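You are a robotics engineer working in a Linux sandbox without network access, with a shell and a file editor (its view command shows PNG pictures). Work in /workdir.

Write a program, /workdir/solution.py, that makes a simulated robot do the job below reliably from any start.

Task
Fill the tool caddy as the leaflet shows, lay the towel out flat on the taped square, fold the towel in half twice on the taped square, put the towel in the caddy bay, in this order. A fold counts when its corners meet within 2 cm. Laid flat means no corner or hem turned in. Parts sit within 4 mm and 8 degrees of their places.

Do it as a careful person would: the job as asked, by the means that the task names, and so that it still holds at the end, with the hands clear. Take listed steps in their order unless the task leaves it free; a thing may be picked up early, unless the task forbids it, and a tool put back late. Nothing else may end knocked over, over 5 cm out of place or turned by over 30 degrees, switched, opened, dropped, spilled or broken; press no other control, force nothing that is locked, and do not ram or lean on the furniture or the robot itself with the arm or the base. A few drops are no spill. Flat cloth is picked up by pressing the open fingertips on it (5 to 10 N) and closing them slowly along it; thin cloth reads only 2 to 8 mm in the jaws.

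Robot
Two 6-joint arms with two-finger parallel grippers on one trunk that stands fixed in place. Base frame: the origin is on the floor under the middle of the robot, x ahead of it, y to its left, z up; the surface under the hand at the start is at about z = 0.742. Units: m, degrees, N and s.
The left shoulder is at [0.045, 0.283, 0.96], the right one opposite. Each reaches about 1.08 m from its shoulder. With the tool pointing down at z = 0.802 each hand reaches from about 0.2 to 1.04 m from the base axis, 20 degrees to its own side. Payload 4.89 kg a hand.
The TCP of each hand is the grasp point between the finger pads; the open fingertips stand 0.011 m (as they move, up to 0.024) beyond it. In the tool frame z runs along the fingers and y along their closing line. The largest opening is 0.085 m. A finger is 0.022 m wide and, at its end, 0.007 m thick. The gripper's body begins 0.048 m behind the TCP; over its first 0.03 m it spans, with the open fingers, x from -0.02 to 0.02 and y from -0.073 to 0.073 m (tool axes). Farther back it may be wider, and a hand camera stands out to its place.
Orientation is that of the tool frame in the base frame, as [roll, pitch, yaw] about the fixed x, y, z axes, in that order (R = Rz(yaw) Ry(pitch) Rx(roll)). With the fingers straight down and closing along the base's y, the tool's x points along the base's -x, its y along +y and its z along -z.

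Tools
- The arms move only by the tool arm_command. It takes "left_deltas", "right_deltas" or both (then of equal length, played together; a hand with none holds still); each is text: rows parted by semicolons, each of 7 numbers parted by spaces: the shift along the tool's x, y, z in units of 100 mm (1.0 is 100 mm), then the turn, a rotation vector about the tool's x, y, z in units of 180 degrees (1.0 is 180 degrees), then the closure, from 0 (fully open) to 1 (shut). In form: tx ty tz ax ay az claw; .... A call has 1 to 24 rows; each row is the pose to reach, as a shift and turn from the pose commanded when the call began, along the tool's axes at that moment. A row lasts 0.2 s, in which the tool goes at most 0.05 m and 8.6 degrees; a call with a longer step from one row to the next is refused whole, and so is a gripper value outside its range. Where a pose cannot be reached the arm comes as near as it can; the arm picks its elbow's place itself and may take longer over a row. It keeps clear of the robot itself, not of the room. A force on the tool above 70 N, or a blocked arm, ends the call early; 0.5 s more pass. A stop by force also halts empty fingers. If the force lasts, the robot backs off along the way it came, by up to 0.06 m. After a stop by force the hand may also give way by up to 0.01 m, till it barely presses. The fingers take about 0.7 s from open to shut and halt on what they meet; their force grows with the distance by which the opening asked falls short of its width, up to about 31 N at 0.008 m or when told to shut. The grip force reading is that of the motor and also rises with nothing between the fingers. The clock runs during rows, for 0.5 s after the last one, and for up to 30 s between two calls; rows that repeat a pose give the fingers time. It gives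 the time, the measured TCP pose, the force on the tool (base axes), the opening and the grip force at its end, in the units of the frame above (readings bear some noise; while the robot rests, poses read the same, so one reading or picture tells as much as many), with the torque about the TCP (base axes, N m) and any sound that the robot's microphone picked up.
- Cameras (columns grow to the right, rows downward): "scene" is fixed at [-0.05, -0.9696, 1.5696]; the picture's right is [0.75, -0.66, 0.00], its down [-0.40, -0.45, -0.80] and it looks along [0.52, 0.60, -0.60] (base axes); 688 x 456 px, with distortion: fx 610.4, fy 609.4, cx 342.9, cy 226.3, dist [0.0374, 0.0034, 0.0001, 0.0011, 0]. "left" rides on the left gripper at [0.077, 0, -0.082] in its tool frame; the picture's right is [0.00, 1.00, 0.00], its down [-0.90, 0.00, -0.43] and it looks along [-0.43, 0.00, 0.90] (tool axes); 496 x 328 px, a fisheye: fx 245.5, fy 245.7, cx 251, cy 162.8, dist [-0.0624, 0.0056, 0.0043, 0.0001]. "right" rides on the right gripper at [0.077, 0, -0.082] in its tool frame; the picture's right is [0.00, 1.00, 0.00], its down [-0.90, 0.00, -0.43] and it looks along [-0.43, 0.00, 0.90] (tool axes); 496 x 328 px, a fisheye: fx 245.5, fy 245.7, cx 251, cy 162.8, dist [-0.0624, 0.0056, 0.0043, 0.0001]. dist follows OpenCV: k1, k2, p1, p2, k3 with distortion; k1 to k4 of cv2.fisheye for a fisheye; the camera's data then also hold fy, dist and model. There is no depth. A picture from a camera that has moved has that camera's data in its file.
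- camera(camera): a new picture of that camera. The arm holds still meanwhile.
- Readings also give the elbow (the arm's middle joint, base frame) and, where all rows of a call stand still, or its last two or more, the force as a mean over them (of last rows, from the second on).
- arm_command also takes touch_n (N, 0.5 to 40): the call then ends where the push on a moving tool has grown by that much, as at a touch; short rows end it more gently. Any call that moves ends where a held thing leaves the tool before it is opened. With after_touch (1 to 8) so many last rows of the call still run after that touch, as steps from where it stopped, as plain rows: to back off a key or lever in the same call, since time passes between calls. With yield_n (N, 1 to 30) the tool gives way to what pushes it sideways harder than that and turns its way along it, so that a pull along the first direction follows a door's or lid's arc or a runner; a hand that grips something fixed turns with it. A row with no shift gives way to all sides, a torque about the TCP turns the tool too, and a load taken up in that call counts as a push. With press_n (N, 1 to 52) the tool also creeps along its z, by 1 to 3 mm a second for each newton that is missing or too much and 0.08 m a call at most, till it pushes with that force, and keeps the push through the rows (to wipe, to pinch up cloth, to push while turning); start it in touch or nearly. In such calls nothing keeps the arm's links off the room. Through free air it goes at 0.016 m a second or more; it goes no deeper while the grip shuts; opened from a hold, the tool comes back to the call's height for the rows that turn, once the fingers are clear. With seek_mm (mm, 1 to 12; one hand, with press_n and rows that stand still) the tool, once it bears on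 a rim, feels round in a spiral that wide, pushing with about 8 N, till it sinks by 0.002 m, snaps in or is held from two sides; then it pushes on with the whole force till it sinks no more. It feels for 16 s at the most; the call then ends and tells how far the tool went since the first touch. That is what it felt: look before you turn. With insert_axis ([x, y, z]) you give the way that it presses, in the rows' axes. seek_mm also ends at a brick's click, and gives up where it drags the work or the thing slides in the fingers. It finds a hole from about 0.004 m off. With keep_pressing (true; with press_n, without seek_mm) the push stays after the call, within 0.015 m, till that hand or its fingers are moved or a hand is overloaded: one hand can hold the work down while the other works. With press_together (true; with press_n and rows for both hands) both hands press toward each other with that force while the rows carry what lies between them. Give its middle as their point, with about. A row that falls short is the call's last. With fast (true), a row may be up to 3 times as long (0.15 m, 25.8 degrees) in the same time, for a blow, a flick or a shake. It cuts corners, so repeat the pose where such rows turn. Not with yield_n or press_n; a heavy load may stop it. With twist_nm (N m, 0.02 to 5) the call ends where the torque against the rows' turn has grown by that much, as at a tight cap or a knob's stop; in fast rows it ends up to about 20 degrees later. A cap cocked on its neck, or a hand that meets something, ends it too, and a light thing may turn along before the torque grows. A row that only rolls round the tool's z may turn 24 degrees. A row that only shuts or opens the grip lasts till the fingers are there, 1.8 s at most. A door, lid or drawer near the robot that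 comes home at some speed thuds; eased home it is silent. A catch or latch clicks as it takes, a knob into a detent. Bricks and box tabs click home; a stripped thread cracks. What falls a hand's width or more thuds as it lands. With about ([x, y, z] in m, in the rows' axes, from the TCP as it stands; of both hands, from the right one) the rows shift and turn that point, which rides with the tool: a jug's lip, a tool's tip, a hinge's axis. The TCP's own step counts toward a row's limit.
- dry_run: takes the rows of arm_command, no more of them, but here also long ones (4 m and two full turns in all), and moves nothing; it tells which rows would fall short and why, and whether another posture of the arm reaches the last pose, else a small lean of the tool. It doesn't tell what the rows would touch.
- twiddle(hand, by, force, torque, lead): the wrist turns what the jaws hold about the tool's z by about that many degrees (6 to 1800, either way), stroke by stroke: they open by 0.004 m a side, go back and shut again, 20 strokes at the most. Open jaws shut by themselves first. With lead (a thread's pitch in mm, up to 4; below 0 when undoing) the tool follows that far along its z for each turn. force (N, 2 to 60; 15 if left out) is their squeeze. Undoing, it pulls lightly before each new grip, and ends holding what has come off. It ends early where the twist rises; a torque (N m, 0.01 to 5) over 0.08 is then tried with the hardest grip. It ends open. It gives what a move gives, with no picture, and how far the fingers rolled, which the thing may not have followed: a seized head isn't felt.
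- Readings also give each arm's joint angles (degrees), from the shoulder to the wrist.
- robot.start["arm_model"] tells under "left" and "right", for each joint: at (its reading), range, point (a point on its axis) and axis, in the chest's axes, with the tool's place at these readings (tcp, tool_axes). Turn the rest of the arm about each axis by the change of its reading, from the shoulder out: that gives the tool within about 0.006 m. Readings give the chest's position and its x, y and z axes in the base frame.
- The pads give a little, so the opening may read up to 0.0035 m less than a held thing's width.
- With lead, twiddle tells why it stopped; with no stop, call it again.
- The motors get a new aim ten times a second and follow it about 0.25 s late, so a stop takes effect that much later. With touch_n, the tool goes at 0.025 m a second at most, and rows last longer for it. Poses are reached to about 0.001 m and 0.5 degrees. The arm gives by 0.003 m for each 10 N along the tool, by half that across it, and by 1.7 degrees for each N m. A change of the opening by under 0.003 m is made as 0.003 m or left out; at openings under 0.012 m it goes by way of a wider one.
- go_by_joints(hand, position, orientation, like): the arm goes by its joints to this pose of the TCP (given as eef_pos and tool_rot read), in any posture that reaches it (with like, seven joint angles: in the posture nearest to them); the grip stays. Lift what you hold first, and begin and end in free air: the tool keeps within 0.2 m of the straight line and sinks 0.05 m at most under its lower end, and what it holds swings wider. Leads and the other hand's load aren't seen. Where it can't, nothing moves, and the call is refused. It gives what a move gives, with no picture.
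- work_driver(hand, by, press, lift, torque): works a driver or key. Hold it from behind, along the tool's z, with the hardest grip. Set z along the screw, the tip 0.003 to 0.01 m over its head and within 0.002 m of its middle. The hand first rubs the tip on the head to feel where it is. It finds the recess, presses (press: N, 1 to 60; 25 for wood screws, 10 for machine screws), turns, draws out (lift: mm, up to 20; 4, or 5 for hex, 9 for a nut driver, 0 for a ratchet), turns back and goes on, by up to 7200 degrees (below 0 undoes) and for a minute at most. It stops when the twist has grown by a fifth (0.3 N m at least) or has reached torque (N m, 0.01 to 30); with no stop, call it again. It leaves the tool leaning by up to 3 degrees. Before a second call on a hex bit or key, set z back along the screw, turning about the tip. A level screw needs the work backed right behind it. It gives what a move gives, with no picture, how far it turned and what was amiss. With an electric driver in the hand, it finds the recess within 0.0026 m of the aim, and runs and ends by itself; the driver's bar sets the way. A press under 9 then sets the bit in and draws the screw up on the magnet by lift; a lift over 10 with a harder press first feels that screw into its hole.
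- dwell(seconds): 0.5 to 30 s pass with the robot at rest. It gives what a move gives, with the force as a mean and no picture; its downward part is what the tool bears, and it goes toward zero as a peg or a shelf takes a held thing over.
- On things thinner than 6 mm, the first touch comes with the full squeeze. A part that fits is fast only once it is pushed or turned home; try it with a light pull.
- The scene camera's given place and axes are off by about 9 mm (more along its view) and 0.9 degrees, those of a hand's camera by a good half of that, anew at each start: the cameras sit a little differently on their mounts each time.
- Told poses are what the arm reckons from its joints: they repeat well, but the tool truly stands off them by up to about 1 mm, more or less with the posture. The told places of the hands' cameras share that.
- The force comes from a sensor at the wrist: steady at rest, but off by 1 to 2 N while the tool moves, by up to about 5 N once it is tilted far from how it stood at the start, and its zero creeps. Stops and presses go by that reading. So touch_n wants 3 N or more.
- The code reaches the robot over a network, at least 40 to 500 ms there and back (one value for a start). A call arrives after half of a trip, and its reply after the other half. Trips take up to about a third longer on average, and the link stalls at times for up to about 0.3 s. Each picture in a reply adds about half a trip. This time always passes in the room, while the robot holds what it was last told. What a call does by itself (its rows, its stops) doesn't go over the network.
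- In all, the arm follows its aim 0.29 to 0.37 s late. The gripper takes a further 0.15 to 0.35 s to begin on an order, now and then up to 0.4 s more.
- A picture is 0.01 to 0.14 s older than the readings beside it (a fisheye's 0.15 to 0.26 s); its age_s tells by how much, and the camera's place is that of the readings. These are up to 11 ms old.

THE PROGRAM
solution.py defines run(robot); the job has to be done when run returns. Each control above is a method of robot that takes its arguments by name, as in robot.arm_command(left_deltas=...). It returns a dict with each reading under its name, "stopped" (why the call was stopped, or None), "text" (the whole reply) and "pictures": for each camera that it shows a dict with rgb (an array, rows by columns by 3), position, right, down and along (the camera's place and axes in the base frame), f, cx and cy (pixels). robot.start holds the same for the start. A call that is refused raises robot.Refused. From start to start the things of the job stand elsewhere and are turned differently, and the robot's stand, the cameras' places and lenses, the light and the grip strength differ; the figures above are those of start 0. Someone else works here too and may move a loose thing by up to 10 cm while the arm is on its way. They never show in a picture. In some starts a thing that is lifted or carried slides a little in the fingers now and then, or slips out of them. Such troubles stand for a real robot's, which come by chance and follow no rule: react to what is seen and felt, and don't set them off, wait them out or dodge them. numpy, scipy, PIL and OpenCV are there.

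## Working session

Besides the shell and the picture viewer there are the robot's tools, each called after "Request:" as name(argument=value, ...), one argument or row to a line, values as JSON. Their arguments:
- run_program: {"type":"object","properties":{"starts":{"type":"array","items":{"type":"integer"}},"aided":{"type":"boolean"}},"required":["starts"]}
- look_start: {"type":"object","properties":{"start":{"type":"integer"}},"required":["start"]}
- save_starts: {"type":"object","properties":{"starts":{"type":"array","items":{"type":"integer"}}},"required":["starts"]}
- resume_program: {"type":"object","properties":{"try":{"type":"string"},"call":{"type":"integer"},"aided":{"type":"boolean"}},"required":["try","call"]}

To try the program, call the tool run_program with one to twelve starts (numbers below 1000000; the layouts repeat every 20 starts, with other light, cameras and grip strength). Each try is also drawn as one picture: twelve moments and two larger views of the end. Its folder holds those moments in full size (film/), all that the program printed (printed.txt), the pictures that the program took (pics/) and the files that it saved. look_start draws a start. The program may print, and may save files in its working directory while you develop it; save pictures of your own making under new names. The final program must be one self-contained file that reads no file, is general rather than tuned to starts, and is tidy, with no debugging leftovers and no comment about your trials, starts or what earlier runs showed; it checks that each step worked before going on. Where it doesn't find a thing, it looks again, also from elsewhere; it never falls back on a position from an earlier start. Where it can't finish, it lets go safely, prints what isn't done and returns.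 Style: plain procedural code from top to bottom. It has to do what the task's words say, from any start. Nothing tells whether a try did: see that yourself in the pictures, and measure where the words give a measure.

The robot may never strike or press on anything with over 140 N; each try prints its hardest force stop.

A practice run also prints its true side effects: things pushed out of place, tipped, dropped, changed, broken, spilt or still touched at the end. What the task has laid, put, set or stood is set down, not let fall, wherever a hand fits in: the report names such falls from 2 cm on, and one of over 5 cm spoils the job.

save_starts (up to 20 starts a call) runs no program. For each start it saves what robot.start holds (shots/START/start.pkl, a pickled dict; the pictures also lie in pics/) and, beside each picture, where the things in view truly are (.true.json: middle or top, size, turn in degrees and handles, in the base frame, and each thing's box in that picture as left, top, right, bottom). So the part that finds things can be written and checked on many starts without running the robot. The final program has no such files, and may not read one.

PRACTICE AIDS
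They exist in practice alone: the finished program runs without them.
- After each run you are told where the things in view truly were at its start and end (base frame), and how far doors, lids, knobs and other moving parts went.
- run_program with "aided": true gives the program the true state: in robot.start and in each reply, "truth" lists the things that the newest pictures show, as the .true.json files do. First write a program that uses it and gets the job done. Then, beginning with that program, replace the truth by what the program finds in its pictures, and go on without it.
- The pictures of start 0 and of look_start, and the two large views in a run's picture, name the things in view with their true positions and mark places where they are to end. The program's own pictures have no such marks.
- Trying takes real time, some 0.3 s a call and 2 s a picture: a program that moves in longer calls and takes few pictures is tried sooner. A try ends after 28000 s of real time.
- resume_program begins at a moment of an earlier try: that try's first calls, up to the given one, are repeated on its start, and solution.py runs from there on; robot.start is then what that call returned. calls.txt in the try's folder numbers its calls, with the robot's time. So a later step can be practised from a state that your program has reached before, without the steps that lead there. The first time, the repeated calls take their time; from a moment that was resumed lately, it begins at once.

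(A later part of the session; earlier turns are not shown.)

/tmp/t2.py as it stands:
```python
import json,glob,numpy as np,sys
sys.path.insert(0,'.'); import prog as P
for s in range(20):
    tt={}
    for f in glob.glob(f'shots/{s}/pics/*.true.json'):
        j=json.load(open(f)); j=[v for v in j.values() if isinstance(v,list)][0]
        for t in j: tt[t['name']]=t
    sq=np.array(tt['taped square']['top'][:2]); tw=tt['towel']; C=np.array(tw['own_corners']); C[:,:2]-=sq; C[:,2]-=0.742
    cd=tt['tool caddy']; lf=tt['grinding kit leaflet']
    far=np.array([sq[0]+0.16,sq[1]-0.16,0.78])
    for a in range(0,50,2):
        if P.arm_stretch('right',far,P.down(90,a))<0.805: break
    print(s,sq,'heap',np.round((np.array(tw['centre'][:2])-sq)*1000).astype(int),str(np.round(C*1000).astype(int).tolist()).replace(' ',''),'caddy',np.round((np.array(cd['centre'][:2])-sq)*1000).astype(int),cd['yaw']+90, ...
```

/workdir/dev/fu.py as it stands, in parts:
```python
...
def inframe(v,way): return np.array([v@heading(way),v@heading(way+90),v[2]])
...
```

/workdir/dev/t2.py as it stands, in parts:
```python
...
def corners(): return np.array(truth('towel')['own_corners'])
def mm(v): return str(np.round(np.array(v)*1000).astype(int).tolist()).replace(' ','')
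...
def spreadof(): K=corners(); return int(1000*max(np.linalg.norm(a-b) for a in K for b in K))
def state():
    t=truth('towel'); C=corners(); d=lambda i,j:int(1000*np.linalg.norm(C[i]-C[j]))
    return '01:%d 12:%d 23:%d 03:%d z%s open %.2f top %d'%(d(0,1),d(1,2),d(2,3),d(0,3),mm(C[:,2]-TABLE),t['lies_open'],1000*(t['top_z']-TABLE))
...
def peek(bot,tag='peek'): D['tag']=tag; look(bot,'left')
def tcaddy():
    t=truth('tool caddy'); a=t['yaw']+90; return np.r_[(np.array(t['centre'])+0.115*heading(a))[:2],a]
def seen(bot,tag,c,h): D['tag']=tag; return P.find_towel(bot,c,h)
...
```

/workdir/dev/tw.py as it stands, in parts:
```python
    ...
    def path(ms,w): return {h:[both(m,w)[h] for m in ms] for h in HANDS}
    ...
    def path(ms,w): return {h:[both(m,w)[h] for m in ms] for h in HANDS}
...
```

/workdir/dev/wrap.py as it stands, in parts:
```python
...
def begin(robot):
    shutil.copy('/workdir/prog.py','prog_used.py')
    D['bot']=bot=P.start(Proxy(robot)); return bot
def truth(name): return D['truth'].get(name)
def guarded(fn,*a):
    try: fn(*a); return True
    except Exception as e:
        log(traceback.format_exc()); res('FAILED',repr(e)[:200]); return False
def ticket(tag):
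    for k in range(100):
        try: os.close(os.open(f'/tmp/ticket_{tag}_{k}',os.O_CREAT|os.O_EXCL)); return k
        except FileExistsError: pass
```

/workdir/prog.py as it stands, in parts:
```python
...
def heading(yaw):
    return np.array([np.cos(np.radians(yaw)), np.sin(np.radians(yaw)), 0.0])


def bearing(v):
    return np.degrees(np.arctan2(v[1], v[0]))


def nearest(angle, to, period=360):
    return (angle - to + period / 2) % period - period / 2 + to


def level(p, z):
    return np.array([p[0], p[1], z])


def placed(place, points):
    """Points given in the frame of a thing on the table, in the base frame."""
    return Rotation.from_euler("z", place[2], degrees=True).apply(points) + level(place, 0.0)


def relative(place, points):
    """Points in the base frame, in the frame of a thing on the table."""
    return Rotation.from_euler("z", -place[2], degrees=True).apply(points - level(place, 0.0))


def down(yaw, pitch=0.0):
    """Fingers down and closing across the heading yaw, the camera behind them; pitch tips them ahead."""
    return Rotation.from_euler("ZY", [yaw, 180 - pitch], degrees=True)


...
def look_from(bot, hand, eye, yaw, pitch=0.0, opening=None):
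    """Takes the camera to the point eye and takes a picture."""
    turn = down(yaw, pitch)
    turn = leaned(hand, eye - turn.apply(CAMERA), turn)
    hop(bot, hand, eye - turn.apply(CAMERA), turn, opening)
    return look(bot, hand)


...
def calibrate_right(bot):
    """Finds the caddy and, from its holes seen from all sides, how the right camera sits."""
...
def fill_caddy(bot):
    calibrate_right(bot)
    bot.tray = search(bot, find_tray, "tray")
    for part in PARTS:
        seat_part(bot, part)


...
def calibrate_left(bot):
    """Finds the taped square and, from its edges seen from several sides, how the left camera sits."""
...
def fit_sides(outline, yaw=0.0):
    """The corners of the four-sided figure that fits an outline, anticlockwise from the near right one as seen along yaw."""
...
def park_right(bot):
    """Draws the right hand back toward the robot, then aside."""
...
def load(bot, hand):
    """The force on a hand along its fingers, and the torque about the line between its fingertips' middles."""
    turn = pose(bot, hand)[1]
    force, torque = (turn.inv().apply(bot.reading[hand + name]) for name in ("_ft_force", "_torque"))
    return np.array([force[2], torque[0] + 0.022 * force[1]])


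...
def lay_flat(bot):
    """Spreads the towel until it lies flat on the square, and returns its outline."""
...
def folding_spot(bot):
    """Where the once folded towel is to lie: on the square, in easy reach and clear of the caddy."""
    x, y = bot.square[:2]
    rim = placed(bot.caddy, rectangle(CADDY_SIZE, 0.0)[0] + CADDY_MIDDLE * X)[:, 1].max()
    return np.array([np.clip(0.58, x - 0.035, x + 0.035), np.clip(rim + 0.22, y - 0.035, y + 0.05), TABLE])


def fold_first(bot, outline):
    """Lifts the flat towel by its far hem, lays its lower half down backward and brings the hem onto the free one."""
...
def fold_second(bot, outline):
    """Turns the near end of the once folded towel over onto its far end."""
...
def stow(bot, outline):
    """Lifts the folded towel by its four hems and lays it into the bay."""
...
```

```bash
cd /workdir; cat dev/job2.py dev/t2.py dev/fu.py dev/ed.py dev/res.sh
```

```text
import sys; sys.path.insert(0,'/workdir/dev')
from fu import *
NOTE=[]
def spies():
    orig=P.sight_corner
    def spy(bot,hand,exp,inw):
        p=orig(bot,hand,exp,inw); NOTE.append('-' if p is None else mm(min(corners()-p,key=np.linalg.norm)[:2])); D['K']=corners(); return p
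    P.sight_corner=spy
    op=P.pinch
    def spyp(bot,G,b): op(bot,G,b); NOTE.append('g'+mm(np.array([gap(bot,h) for h in G])*10))
    P.pinch=spyp
    lf=P.lies_flat
    def spyl(bot,o):
        v=lf(bot,o)
        if truth('towel')['lies_open']>0.45: res('lay',v,state(),*notes())
        return v
    P.lies_flat=spyl
    sw=P.sweep
    def spys(bot,a): NOTE.append('lean%d'%np.degrees(np.arcsin(pose(bot,'right')[1].apply(Z)@a))); sw(bot,a)
    P.sweep=spys
def notes(): v=list(NOTE); NOTE.clear(); return v
def stack(tag,way,*more):
    K=corners(); res('  %-5s'%tag,*[mm(inframe(K[i]-level(K[1],TABLE),way)) for i in (2,3,0)],'S',spreadof(),*more,*notes())
def prepare(bot):
    hop(bot,'left',np.array([0.45,0.45,1.05]),down(0)); calibrate_right(bot)
    hop(bot,'right',np.array([0.40,-0.40,1.05]),down(45)); calibrate_left(bot)
def first(bot,o):
    fold_first(bot,o); c=folding_spot(bot)
    o=seen(bot,'once',c,0.35); K=corners(); res('  ONCE',mm(inframe(K[2]-K[1],-60)),mm(inframe(K[3]-K[0],-60)),'slid',mm((K-D['K'])[[1,0]]@heading(-60)),'at',mm(inframe((K[0]+K[1])/2-c,-60)[:2]-[0.0875,0]),*notes())
    return o if max(np.linalg.norm(K[1]-K[2]),np.linalg.norm(K[0]-K[3]))<0.03 else None
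def second(bot,o):
    fold_second(bot,o); o=seen(bot,'twice',folding_spot(bot)+0.07*heading(30),0.3); stack('TWICE',30,'slid',mm((corners()-D['K'])[1]@heading(30)))
    return o if spreadof()<35 else None
def third(bot,o):
    stow(bot,o); park_right(bot); bay=placed(bot.caddy,[BAY_MIDDLE,0,TABLE]); D['tag']='bay'; look_from(bot,'left',bay+0.3*Z,0,-12,OPEN)
    stack('BAY',nearest(bot.caddy[2],0,90),'centre',mm(relative(bot.caddy,np.array(truth('towel')['centre']))[:2]-[BAY_MIDDLE,0]))
def whole(bot):
    spies(); prepare(bot); o=lay_flat(bot)
    for step in (first,second,third):
        if o is not None: o=step(bot,o)
"""dev helpers for the towel code in prog.py"""
import sys; sys.path.insert(0,'/workdir/dev')
from wrap import *
from prog import *
def corners(): return np.array(truth('towel')['own_corners'])
def mm(v): return str(np.round(np.array(v)*1000).astype(int).tolist()).replace(' ','')
def rel(i,j): K=corners(); return '%d-%d:%s'%(i,j,mm(K[i]-K[j]))
def spreadof(): K=corners(); return int(1000*max(np.linalg.norm(a-b) for a in K for b in K))
def state():
    t=truth('towel'); C=corners(); d=lambda i,j:int(1000*np.linalg.norm(C[i]-C[j]))
    return '01:%d 12:%d 23:%d 03:%d z%s open %.2f top %d'%(d(0,1),d(1,2),d(2,3),d(0,3),mm(C[:,2]-TABLE),t['lies_open'],1000*(t['top_z']-TABLE))
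def rels(b=1): return ' '.join(rel(i,b) for i in range(4) if i!=b)+' top %d SPREAD %d'%(1000*(truth('towel')['top_z']-TABLE),spreadof())
def peek(bot,tag='peek'): D['tag']=tag; look(bot,'left')
def tcaddy():
    t=truth('tool caddy'); a=t['yaw']+90; return np.r_[(np.array(t['centre'])+0.115*heading(a))[:2],a]
def seen(bot,tag,c,h): D['tag']=tag; return P.find_towel(bot,c,h)
def spy_pinch():
    """logs how far the corners moved in each pinch"""
    orig=P.pinch
    def spy(bot,spots,opening,drifts):
        K=corners(); g=orig(bot,spots,opening,drifts); msg=' '.join('%s%.1f'%(h[0],1000*g[h]) for h in g)
        if D.get('spy'): peek(bot,'pinched'); msg+=' moved '+mm((corners()-K)[:,:2])
        res('   pinch',msg); return g
    P.pinch=spy
def resume(robot,square,caddy=None):
    bot=begin(robot); bot.square=np.array(square,float); bot.caddy=caddy
    for h in HANDS: bot.opening[h]=0.0 if gap(bot,h)<0.009 else min(OPEN,gap(bot,h))
    return bot
def dry(bot,ways):
    deltas={}
    for h,way in ways.items():
        o,R=pose(bot,h); back=R.inv()
        deltas[h+'_deltas']=';'.join(' '.join('%.5f'%v for v in [*back.apply(p-o)*10,*(back*t).as_rotvec()/np.pi,np.clip(1-g/OPEN,0,1)]) for p,t,g in way)
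    try: return bot.robot.dry_run(**deltas)['text']
    except Exception as e: return 'REFUSED '+str(e)
"""fold experiments"""
import sys; sys.path.insert(0,'/workdir/dev')
from t2 import *
def inframe(v,way): return np.array([v@heading(way),v@heading(way+90),v[2]])
def show(bot,tag,way,origin,cams=('left',),hands=True):
    for c in cams: D['tag']=tag; bot.robot.camera(camera=c)
    res('  %-6s'%tag,' '.join('%d%s'%(i,mm(inframe(k-level(origin,TABLE),way))) for i,k in enumerate(corners())),' '.join(h[0]+mm(inframe(fingertips(bot,h)-level(origin,TABLE),way)) for h in HANDS) if hands else '')
def edge(ends,sign,insets,rightcam=1,splay=0):
    """ends: hand -> end of the edge; sign +1: outside at line-90. rightcam +1 outward, -1 inward"""
    line=bearing(ends['left']-ends['right']); out=line-90*sign
    return {h:SimpleNamespace(point=level(ends[h]-s*insets[h]*heading(line),TABLE),out=out,side=s*sign,splay=splay,yaw=line if h=='right' and rightcam>0 else line-180) for h,s in SIDES.items()}
def grab(bot,G,bite):
    P.hover(bot,G,bite); g=P.pinch(bot,G,bite); return mm(np.array([g[h] for h in G])*10)
def under(bot,G,way,total,depth,F,free,tag,drop=0.025):
    """F: where the free edge's middle is to lie; free(): (middle, outside bearing)"""
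    a,b=fingertips(bot,'left'),fingertips(bot,'right'); w=np.linalg.norm(a-b)+0.002; m=level((a+b)/2,TABLE); out=G['left'].out; way=nearest(way,out); F=level(F,TABLE)
    u=heading(way); u0=heading(out); L=total-depth; R=total/2-depth; top=L+0.04
    ok=move(bot,hold_poses(G,[(m-0.01*u0+0.07*Z,out,w),(m-0.35*L*u0+0.85*L*Z,out,w),(F+top*Z,(out+way)/2,w),(F+0.05*u+top*Z,way,w)]),step=0.035,hold=3)
    pass
    ok&=move(bot,hold_poses(G,[(F+0.035*u+(L+0.005)*Z,way,w),(F-(total/2+0.03)*u+R*Z,way,w)]),step=0.025); show(bot,'back'+tag,way,F,('left','right'))
    E,way2=free(); way2=nearest(way2,way); u2=heading(way2); S=level(E,TABLE)-total/2*u2
    ok&=move(bot,hold_poses(G,[(S+R*np.cos(np.radians(a))*u2+R*np.sin(np.radians(a))*Z,way2,w) for a in np.linspace(90,np.degrees(np.arcsin(drop/R)),6)]),step=0.02); show(bot,'there'+tag,way,F,('left','right'))
    P.let_go_of_edge(bot,G)
    if not ok: res('  NOT OK')
    return way2
def flip(bot,G,total,depth,tag,drop=0.012,over=0.0):
    a,b=fingertips(bot,'left'),fingertips(bot,'right'); w=np.linalg.norm(a-b)+0.002; m=level((a+b)/2,TABLE); out=G['left'].out; u=heading(out)
    E=(G['left'].point+G['right'].point)/2; S=E-total/2*u; R=total/2-depth
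    ok=move(bot,hold_poses(G,[(S+(R+over*(a>90))*np.cos(np.radians(a))*u+(R*0.85*np.sin(np.radians(a))*(a<180)+drop*(a==180))*Z,out,w) for a in np.linspace(0,180,10)[1:]]),step=0.025); show(bot,'there'+tag,out+180,S-total/2*u,('left','scene'))
    move(bot,{h:[(None,None,0.05)] for h in G},hold=1); rise(bot,G,0.07)
    if not ok: res('  NOT OK')
    return out+180

import glob,pickle
def restore(robot,tag,runs):
    """find the try this was resumed from by the clock"""
    for f in sorted(glob.glob('/workdir/runs/%s/p*_left_%s.pkl'%(runs,tag))):
        d=pickle.load(open(f,'rb'))
        if np.allclose(d['r']['left_eef_pos'],robot.start.get('left_eef_pos',[9,9,9]),atol=3e-4) or ('left' in robot.start.get('pictures',{}) and np.allclose(d['pic']['position'],robot.start['pictures']['left']['position'],atol=3e-4)): break
    else: raise Exception('no source')
    bot=begin(robot); bot.reading={**d['r'],**{k:v for k,v in robot.start.items() if k.startswith(('left_','right_'))}}
    bot.mount['left']=d['mount']; bot.gain['left']=d['gain']
    for t in d['truth']: D['truth'].setdefault(t['name'],t)
    for g in sorted(glob.glob(os.path.dirname(f)+'/p*.pkl'))[:4]:
        for t in pickle.load(open(g,'rb'))['truth']: D['truth'].setdefault(t['name'],t)
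    t=truth('taped square'); bot.square=np.r_[(t.get('top') or t['centre'])[:2],0.0]; bot.caddy=tcaddy()
    for h in HANDS: bot.opening[h]=0.0 if gap(bot,h)<0.009 else min(OPEN,gap(bot,h))
    bot.source=f.split('/')[-2]; return bot
def scoop(bot,G,bite,roll=3):
    """edge pinch with the outer finger lower"""
    P.hover(bot,G,bite); ways={}
    for h,g in G.items():
        point,op=pinch_spot(g,bite); R=Rotation.from_rotvec(roll*heading(g.out+90),degrees=True)
        ways[h]=[]
        for z in (0.03,0.012,0.006,0.004):
            p,t,o=tips(h,point+z*Z,g.yaw,op,True,g.splay); ways[h].append((p,R*t,o))
    move(bot,ways,hold=3); move(bot,{h:[()] for h in G},rows=4,press_n=PRESS)
    shares=[*zip(np.linspace(0.15,0.85,4),np.linspace(op,0.02,5)[1:]),(1.0,0.0)]
    move(bot,{h:[(pose(bot,h)[0]-s*(op/2-0.005)*heading(g.out),None,w) for s,w in shares] for h,g in G.items()},hold=6,press_n=PRESS)
    return mm(np.array([gap(bot,h) for h in G])*10)

def under2(bot,G,way,F,free,drop=0.025,land=0.052,total=0.35):
    """free(): {hand: its free corner}"""
    a,b=fingertips(bot,'left'),fingertips(bot,'right'); w=np.linalg.norm(a-b)+0.002; m=level((a+b)/2,TABLE); out=G['left'].out; way=nearest(way,out); F=level(F,TABLE)
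    u=heading(way); u0=heading(out); L=0.325; top=L+0.04; sg=G['left'].side
    ok=move(bot,hold_poses(G,[(m-0.01*u0+0.07*Z,out,w),(m-0.35*L*u0+0.85*L*Z,out,w),(F-0.03*u+top*Z,(out+way)/2,w),(F+0.02*u+top*Z,way,w)]),step=0.035,hold=3)
    ok&=move(bot,hold_poses(G,[(F+0.005*u+(L+0.005)*Z,way,w),(F-0.225*u+0.14*Z,way,w)]),step=0.025); show(bot,'back1',way,F,('left','right'))
    def edge_():
        C=free(); return level((C['left']+C['right'])/2,TABLE),nearest(bearing(C['left']-C['right'])-90*sg,way)
    E,way2=edge_(); u2=heading(way2)
    ok&=move(bot,hold_poses(G,[(E-x*u2+z*Z,way2,w) for x,z in ((0.15,0.125),(0.10,0.09),(0.075,0.05))]),step=0.02); show(bot,'near1',way,F,('left','right'))
    E,way2=edge_(); u2=heading(way2)
    ok&=move(bot,hold_poses(G,[(E-land*u2+drop*Z,way2,w)]),step=0.015)
    P.let_go_of_edge(bot,G,0.025*u2)
    if not ok: res('  NOT OK')
    return way2,E
def flip2(bot,G,E,A,drop=0.018,land=0.033):
    """E: middle of the held edge, A: middle of the edge it is to meet"""
    out=G['left'].out; S=level((E+A)/2,TABLE); u=unit(level(E-A,0)); R=np.linalg.norm((E-A)[:2])/2-land; v=np.cross(Z,u)
    off={h:(fingertips(bot,h)-S)@v for h in G}
    ok=move(bot,{h:[tips(h,S+off[h]*v+R*np.cos(np.radians(a))*u+(R*0.9*np.sin(np.radians(a))*(a<180)+drop*(a==180))*Z,g.yaw,splay=g.splay) for a in np.linspace(0,180,10)[1:]] for h,g in G.items()},step=0.025)
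    show(bot,'there2',bearing(-u),A,('left','scene'),False)
    P.let_go_of_edge(bot,G,0*u)
    if not ok: res('  NOT OK')
    return bearing(-u)
"""tiny editing helpers: from ed import *; rep(a,b); between(a,b,new); save()"""
S={'s':open('/workdir/prog.py').read()}
def rep(a,b):
    assert a in S['s'],a
    S['s']=S['s'].replace(a,b)
def between(a,b,new):
    s=S['s']; i=s.index(a); j=s.index(b,i+1) if b else len(s); S['s']=s[:i]+new+s[j:]
def save():
    compile(S['s'],'prog.py','exec'); open('/workdir/prog.py','w').write(S['s'])
for f in $(ls runs/$1_start*/res.txt); do echo "$(head -1 $f | cut -d' ' -f1) $f"; done | sort -n | while read k f; do echo "[$(echo $f | sed 's/.*start//;s/\/.*//')] $(cat $f)"; done
```

```bash
cd /workdir; cat > dev/job4.py <<'EOF'
import sys; sys.path.insert(0,'/workdir/dev')
from fu import *
NOTE=[]
def notes(): v=list(NOTE); NOTE.clear(); return v
def stack(tag,way,*more):
    K=corners(); xy=int(1000*max(np.linalg.norm((a-b)[:2]) for a in K for b in K))
    res('  %-5s'%tag,*[mm(inframe(K[i]-level(K[1],TABLE),way)) for i in (2,3,0)],'S%d/%d'%(xy,spreadof()),*more,*notes())
def once(tag,*more):
    K=corners(); way=bearing(K[1]-K[0])-90; D['way']=way+90
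    res('  %-5s'%tag,mm(inframe(K[2]-K[1],way)),mm(inframe(K[3]-K[0],way)),'top',int(1000*(truth('towel')['top_z']-TABLE)),*more,*notes())
def spies(pre=True):
    op=P.pinch
    def spyp(bot,G,b,*a): op(bot,G,b,*a); NOTE.append('g'+mm(np.array([gap(bot,h) for h in G])*10))
    P.pinch=spyp
    lf=P.lies_flat
    def spyl(bot,o):
        v=lf(bot,o)
        if truth('towel')['lies_open']>0.45: res('lay',v,state().split(' ',4)[4],*notes())
        return v
    P.lies_flat=spyl
    pt=P.pat
    def spyt(bot,G,*a):
        who=sys._getframe(1).f_code.co_name
        if pre and who!='fold_first':
            peek(bot,'prepat'); stack('pre',D['way'] if who=='fold_second' else nearest(bot.caddy[2],0,90))
        pt(bot,G,*a)
    P.pat=spyt
def parts(bot):
    out=[]
    c=tcaddy()
    for p in PARTS:
        t=next(v for k,v in D['truth'].items() if p.name in k)
        out.append(mm(relative(c,np.array(t['centre']))[:2]-[0,p.hole]))
    res('parts',*out,'t%d'%bot.reading['clock'])
def prepare(bot,fill=True):
    hop(bot,'left',np.array([0.45,0.45,1.05]),down(0))
    if fill: fill_caddy(bot); parts(bot)
    else: calibrate_right(bot)
    hop(bot,'right',np.array([0.40,-0.40,1.05]),down(45)); calibrate_left(bot)
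def first(bot,o):
    P.fold_first(bot,o); o=seen(bot,'once',folding_spot(bot),0.35); K=corners(); q=fit_sides(o,30); u=heading(bearing(K[1]-K[0])-90)
    once('ONCE','len',mm([(K[1]-q[2])@u,(K[0]-q[3])@u]))
    return o if max(np.linalg.norm(K[1]-K[2]),np.linalg.norm(K[0]-K[3]))<0.03 else None
def second(bot,o):
    P.fold_second(bot,o); o=seen(bot,'twice',folding_spot(bot)+0.07*heading(30),0.3); stack('TWICE',D['way'])
    return o if spreadof()<45 else None
def third(bot,o):
    P.stow(bot,o); park_right(bot); bay=placed(bot.caddy,[BAY_MIDDLE,0,TABLE]); D['tag']='bay'; look_from(bot,'left',bay+0.3*Z,0,-12,OPEN)
    stack('BAY',nearest(bot.caddy[2],0,90),'centre',mm(relative(bot.caddy,np.array(truth('towel')['centre']))[:2]-[BAY_MIDDLE,0]),'t%d'%bot.reading['clock'])
def whole(bot,*steps,fill=True):
    spies(); prepare(bot,fill); o=P.lay_flat(bot)
    for step in steps or (first,second,third):
        if o is not None: o=step(bot,o)
EOF
cat > solution.py <<'EOF'
import sys; sys.path.insert(0,'/workdir/dev')
from job4 import *
def job(bot):
    k=ticket('u'); q=k%2
    if q: P.END_INSETS={'left':0.02,'right':0.068}
    res(k,'q',q)
    whole(bot)
def run(robot):
    guarded(job,begin(robot))
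EOF
python3 -c "
import pickle,glob
d=pickle.load(open(sorted(glob.glob('runs/044_start*/p001*.pkl'))[0],'rb'))
for t in d['truth']: print({k:v for k,v in t.items() if k not in ('box',)})
" | cut -c1-330
```

```text
{'name': 'tool caddy', 'centre': [0.624, -0.077, 0.756], 'size': [0.25, 0.31, 0.028], 'yaw': -93.0, 'tilt': 0, 'foot_top_z': [0.742, 0.77]}
{'name': 'agate mortar', 'centre': [0.478, -0.285, 0.761], 'size': [0.058, 0.058, 0.03], 'yaw': -90.0, 'tilt': 0, 'foot_top_z': [0.746, 0.776]}
{'name': 'brass sieve', 'centre': [0.551, -0.285, 0.76], 'size': [0.05, 0.05, 0.028], 'yaw': -90.0, 'tilt': 0, 'foot_top_z': [0.746, 0.774]}
{'name': 'agate pestle', 'centre': [0.609, -0.286, 0.783], 'size': [0.02, 0.02, 0.074], 'yaw': -90.0, 'tilt': 0, 'foot_top_z': [0.746, 0.82]}
{'name': 'powder brush', 'centre': [0.66, -0.286, 0.797], 'size': [0.014, 0.013, 0.102], 'yaw': -90.0, 'tilt': 0, 'foot_top_z': [0.746, 0.848]}
{'name': 'micro spatula', 'centre': [0.711, -0.286, 0.802], 'size': [0.008, 0.008, 0.112], 'yaw': -90.0, 'tilt': 0, 'foot_top_z': [0.746, 0.858]}
{'name': 'towel', 'centre': [0.535, 0.241, 0.759], 'corners': [[0.443, 0.179, 0.743], [0.678, 0.207, 0.743], [0.641, 0.334, 0.745], [0.5, 0.406, 0.743]], 'top_z': 0.799, 'own_corners': [[0.491, 0.153, 0.743], [0.51, 0.293, 0.751], [0.5, 0.406, 0.743], [0.678, 0.207, 0.743]], 'lies_open': 0.36}
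{'name': 'taped square', 'top': [0.65, 0.31, 0.742], 'size': [0.458, 0.458], 'yaw': -90.0}
{'name': 'caddy bay', 'top': [0.588, -0.075, 0.746], 'size': [0.242, 0.228], 'yaw': -93.0}
{'name': 'white drying tray', 'centre': [0.591, -0.286, 0.754], 'size': [0.085, 0.3, 0.024], 'yaw': -90.0, 'tilt': 0, 'foot_top_z': [0.742, 0.766]}
{'name': 'grinding kit leaflet', 'centre': [0.919, -0.188, 0.875], 'size': [0.42, 0.193, 0.265], 'yaw': -88.0, 'tilt': 0, 'foot_top_z': [0.742, 1.007]}
```

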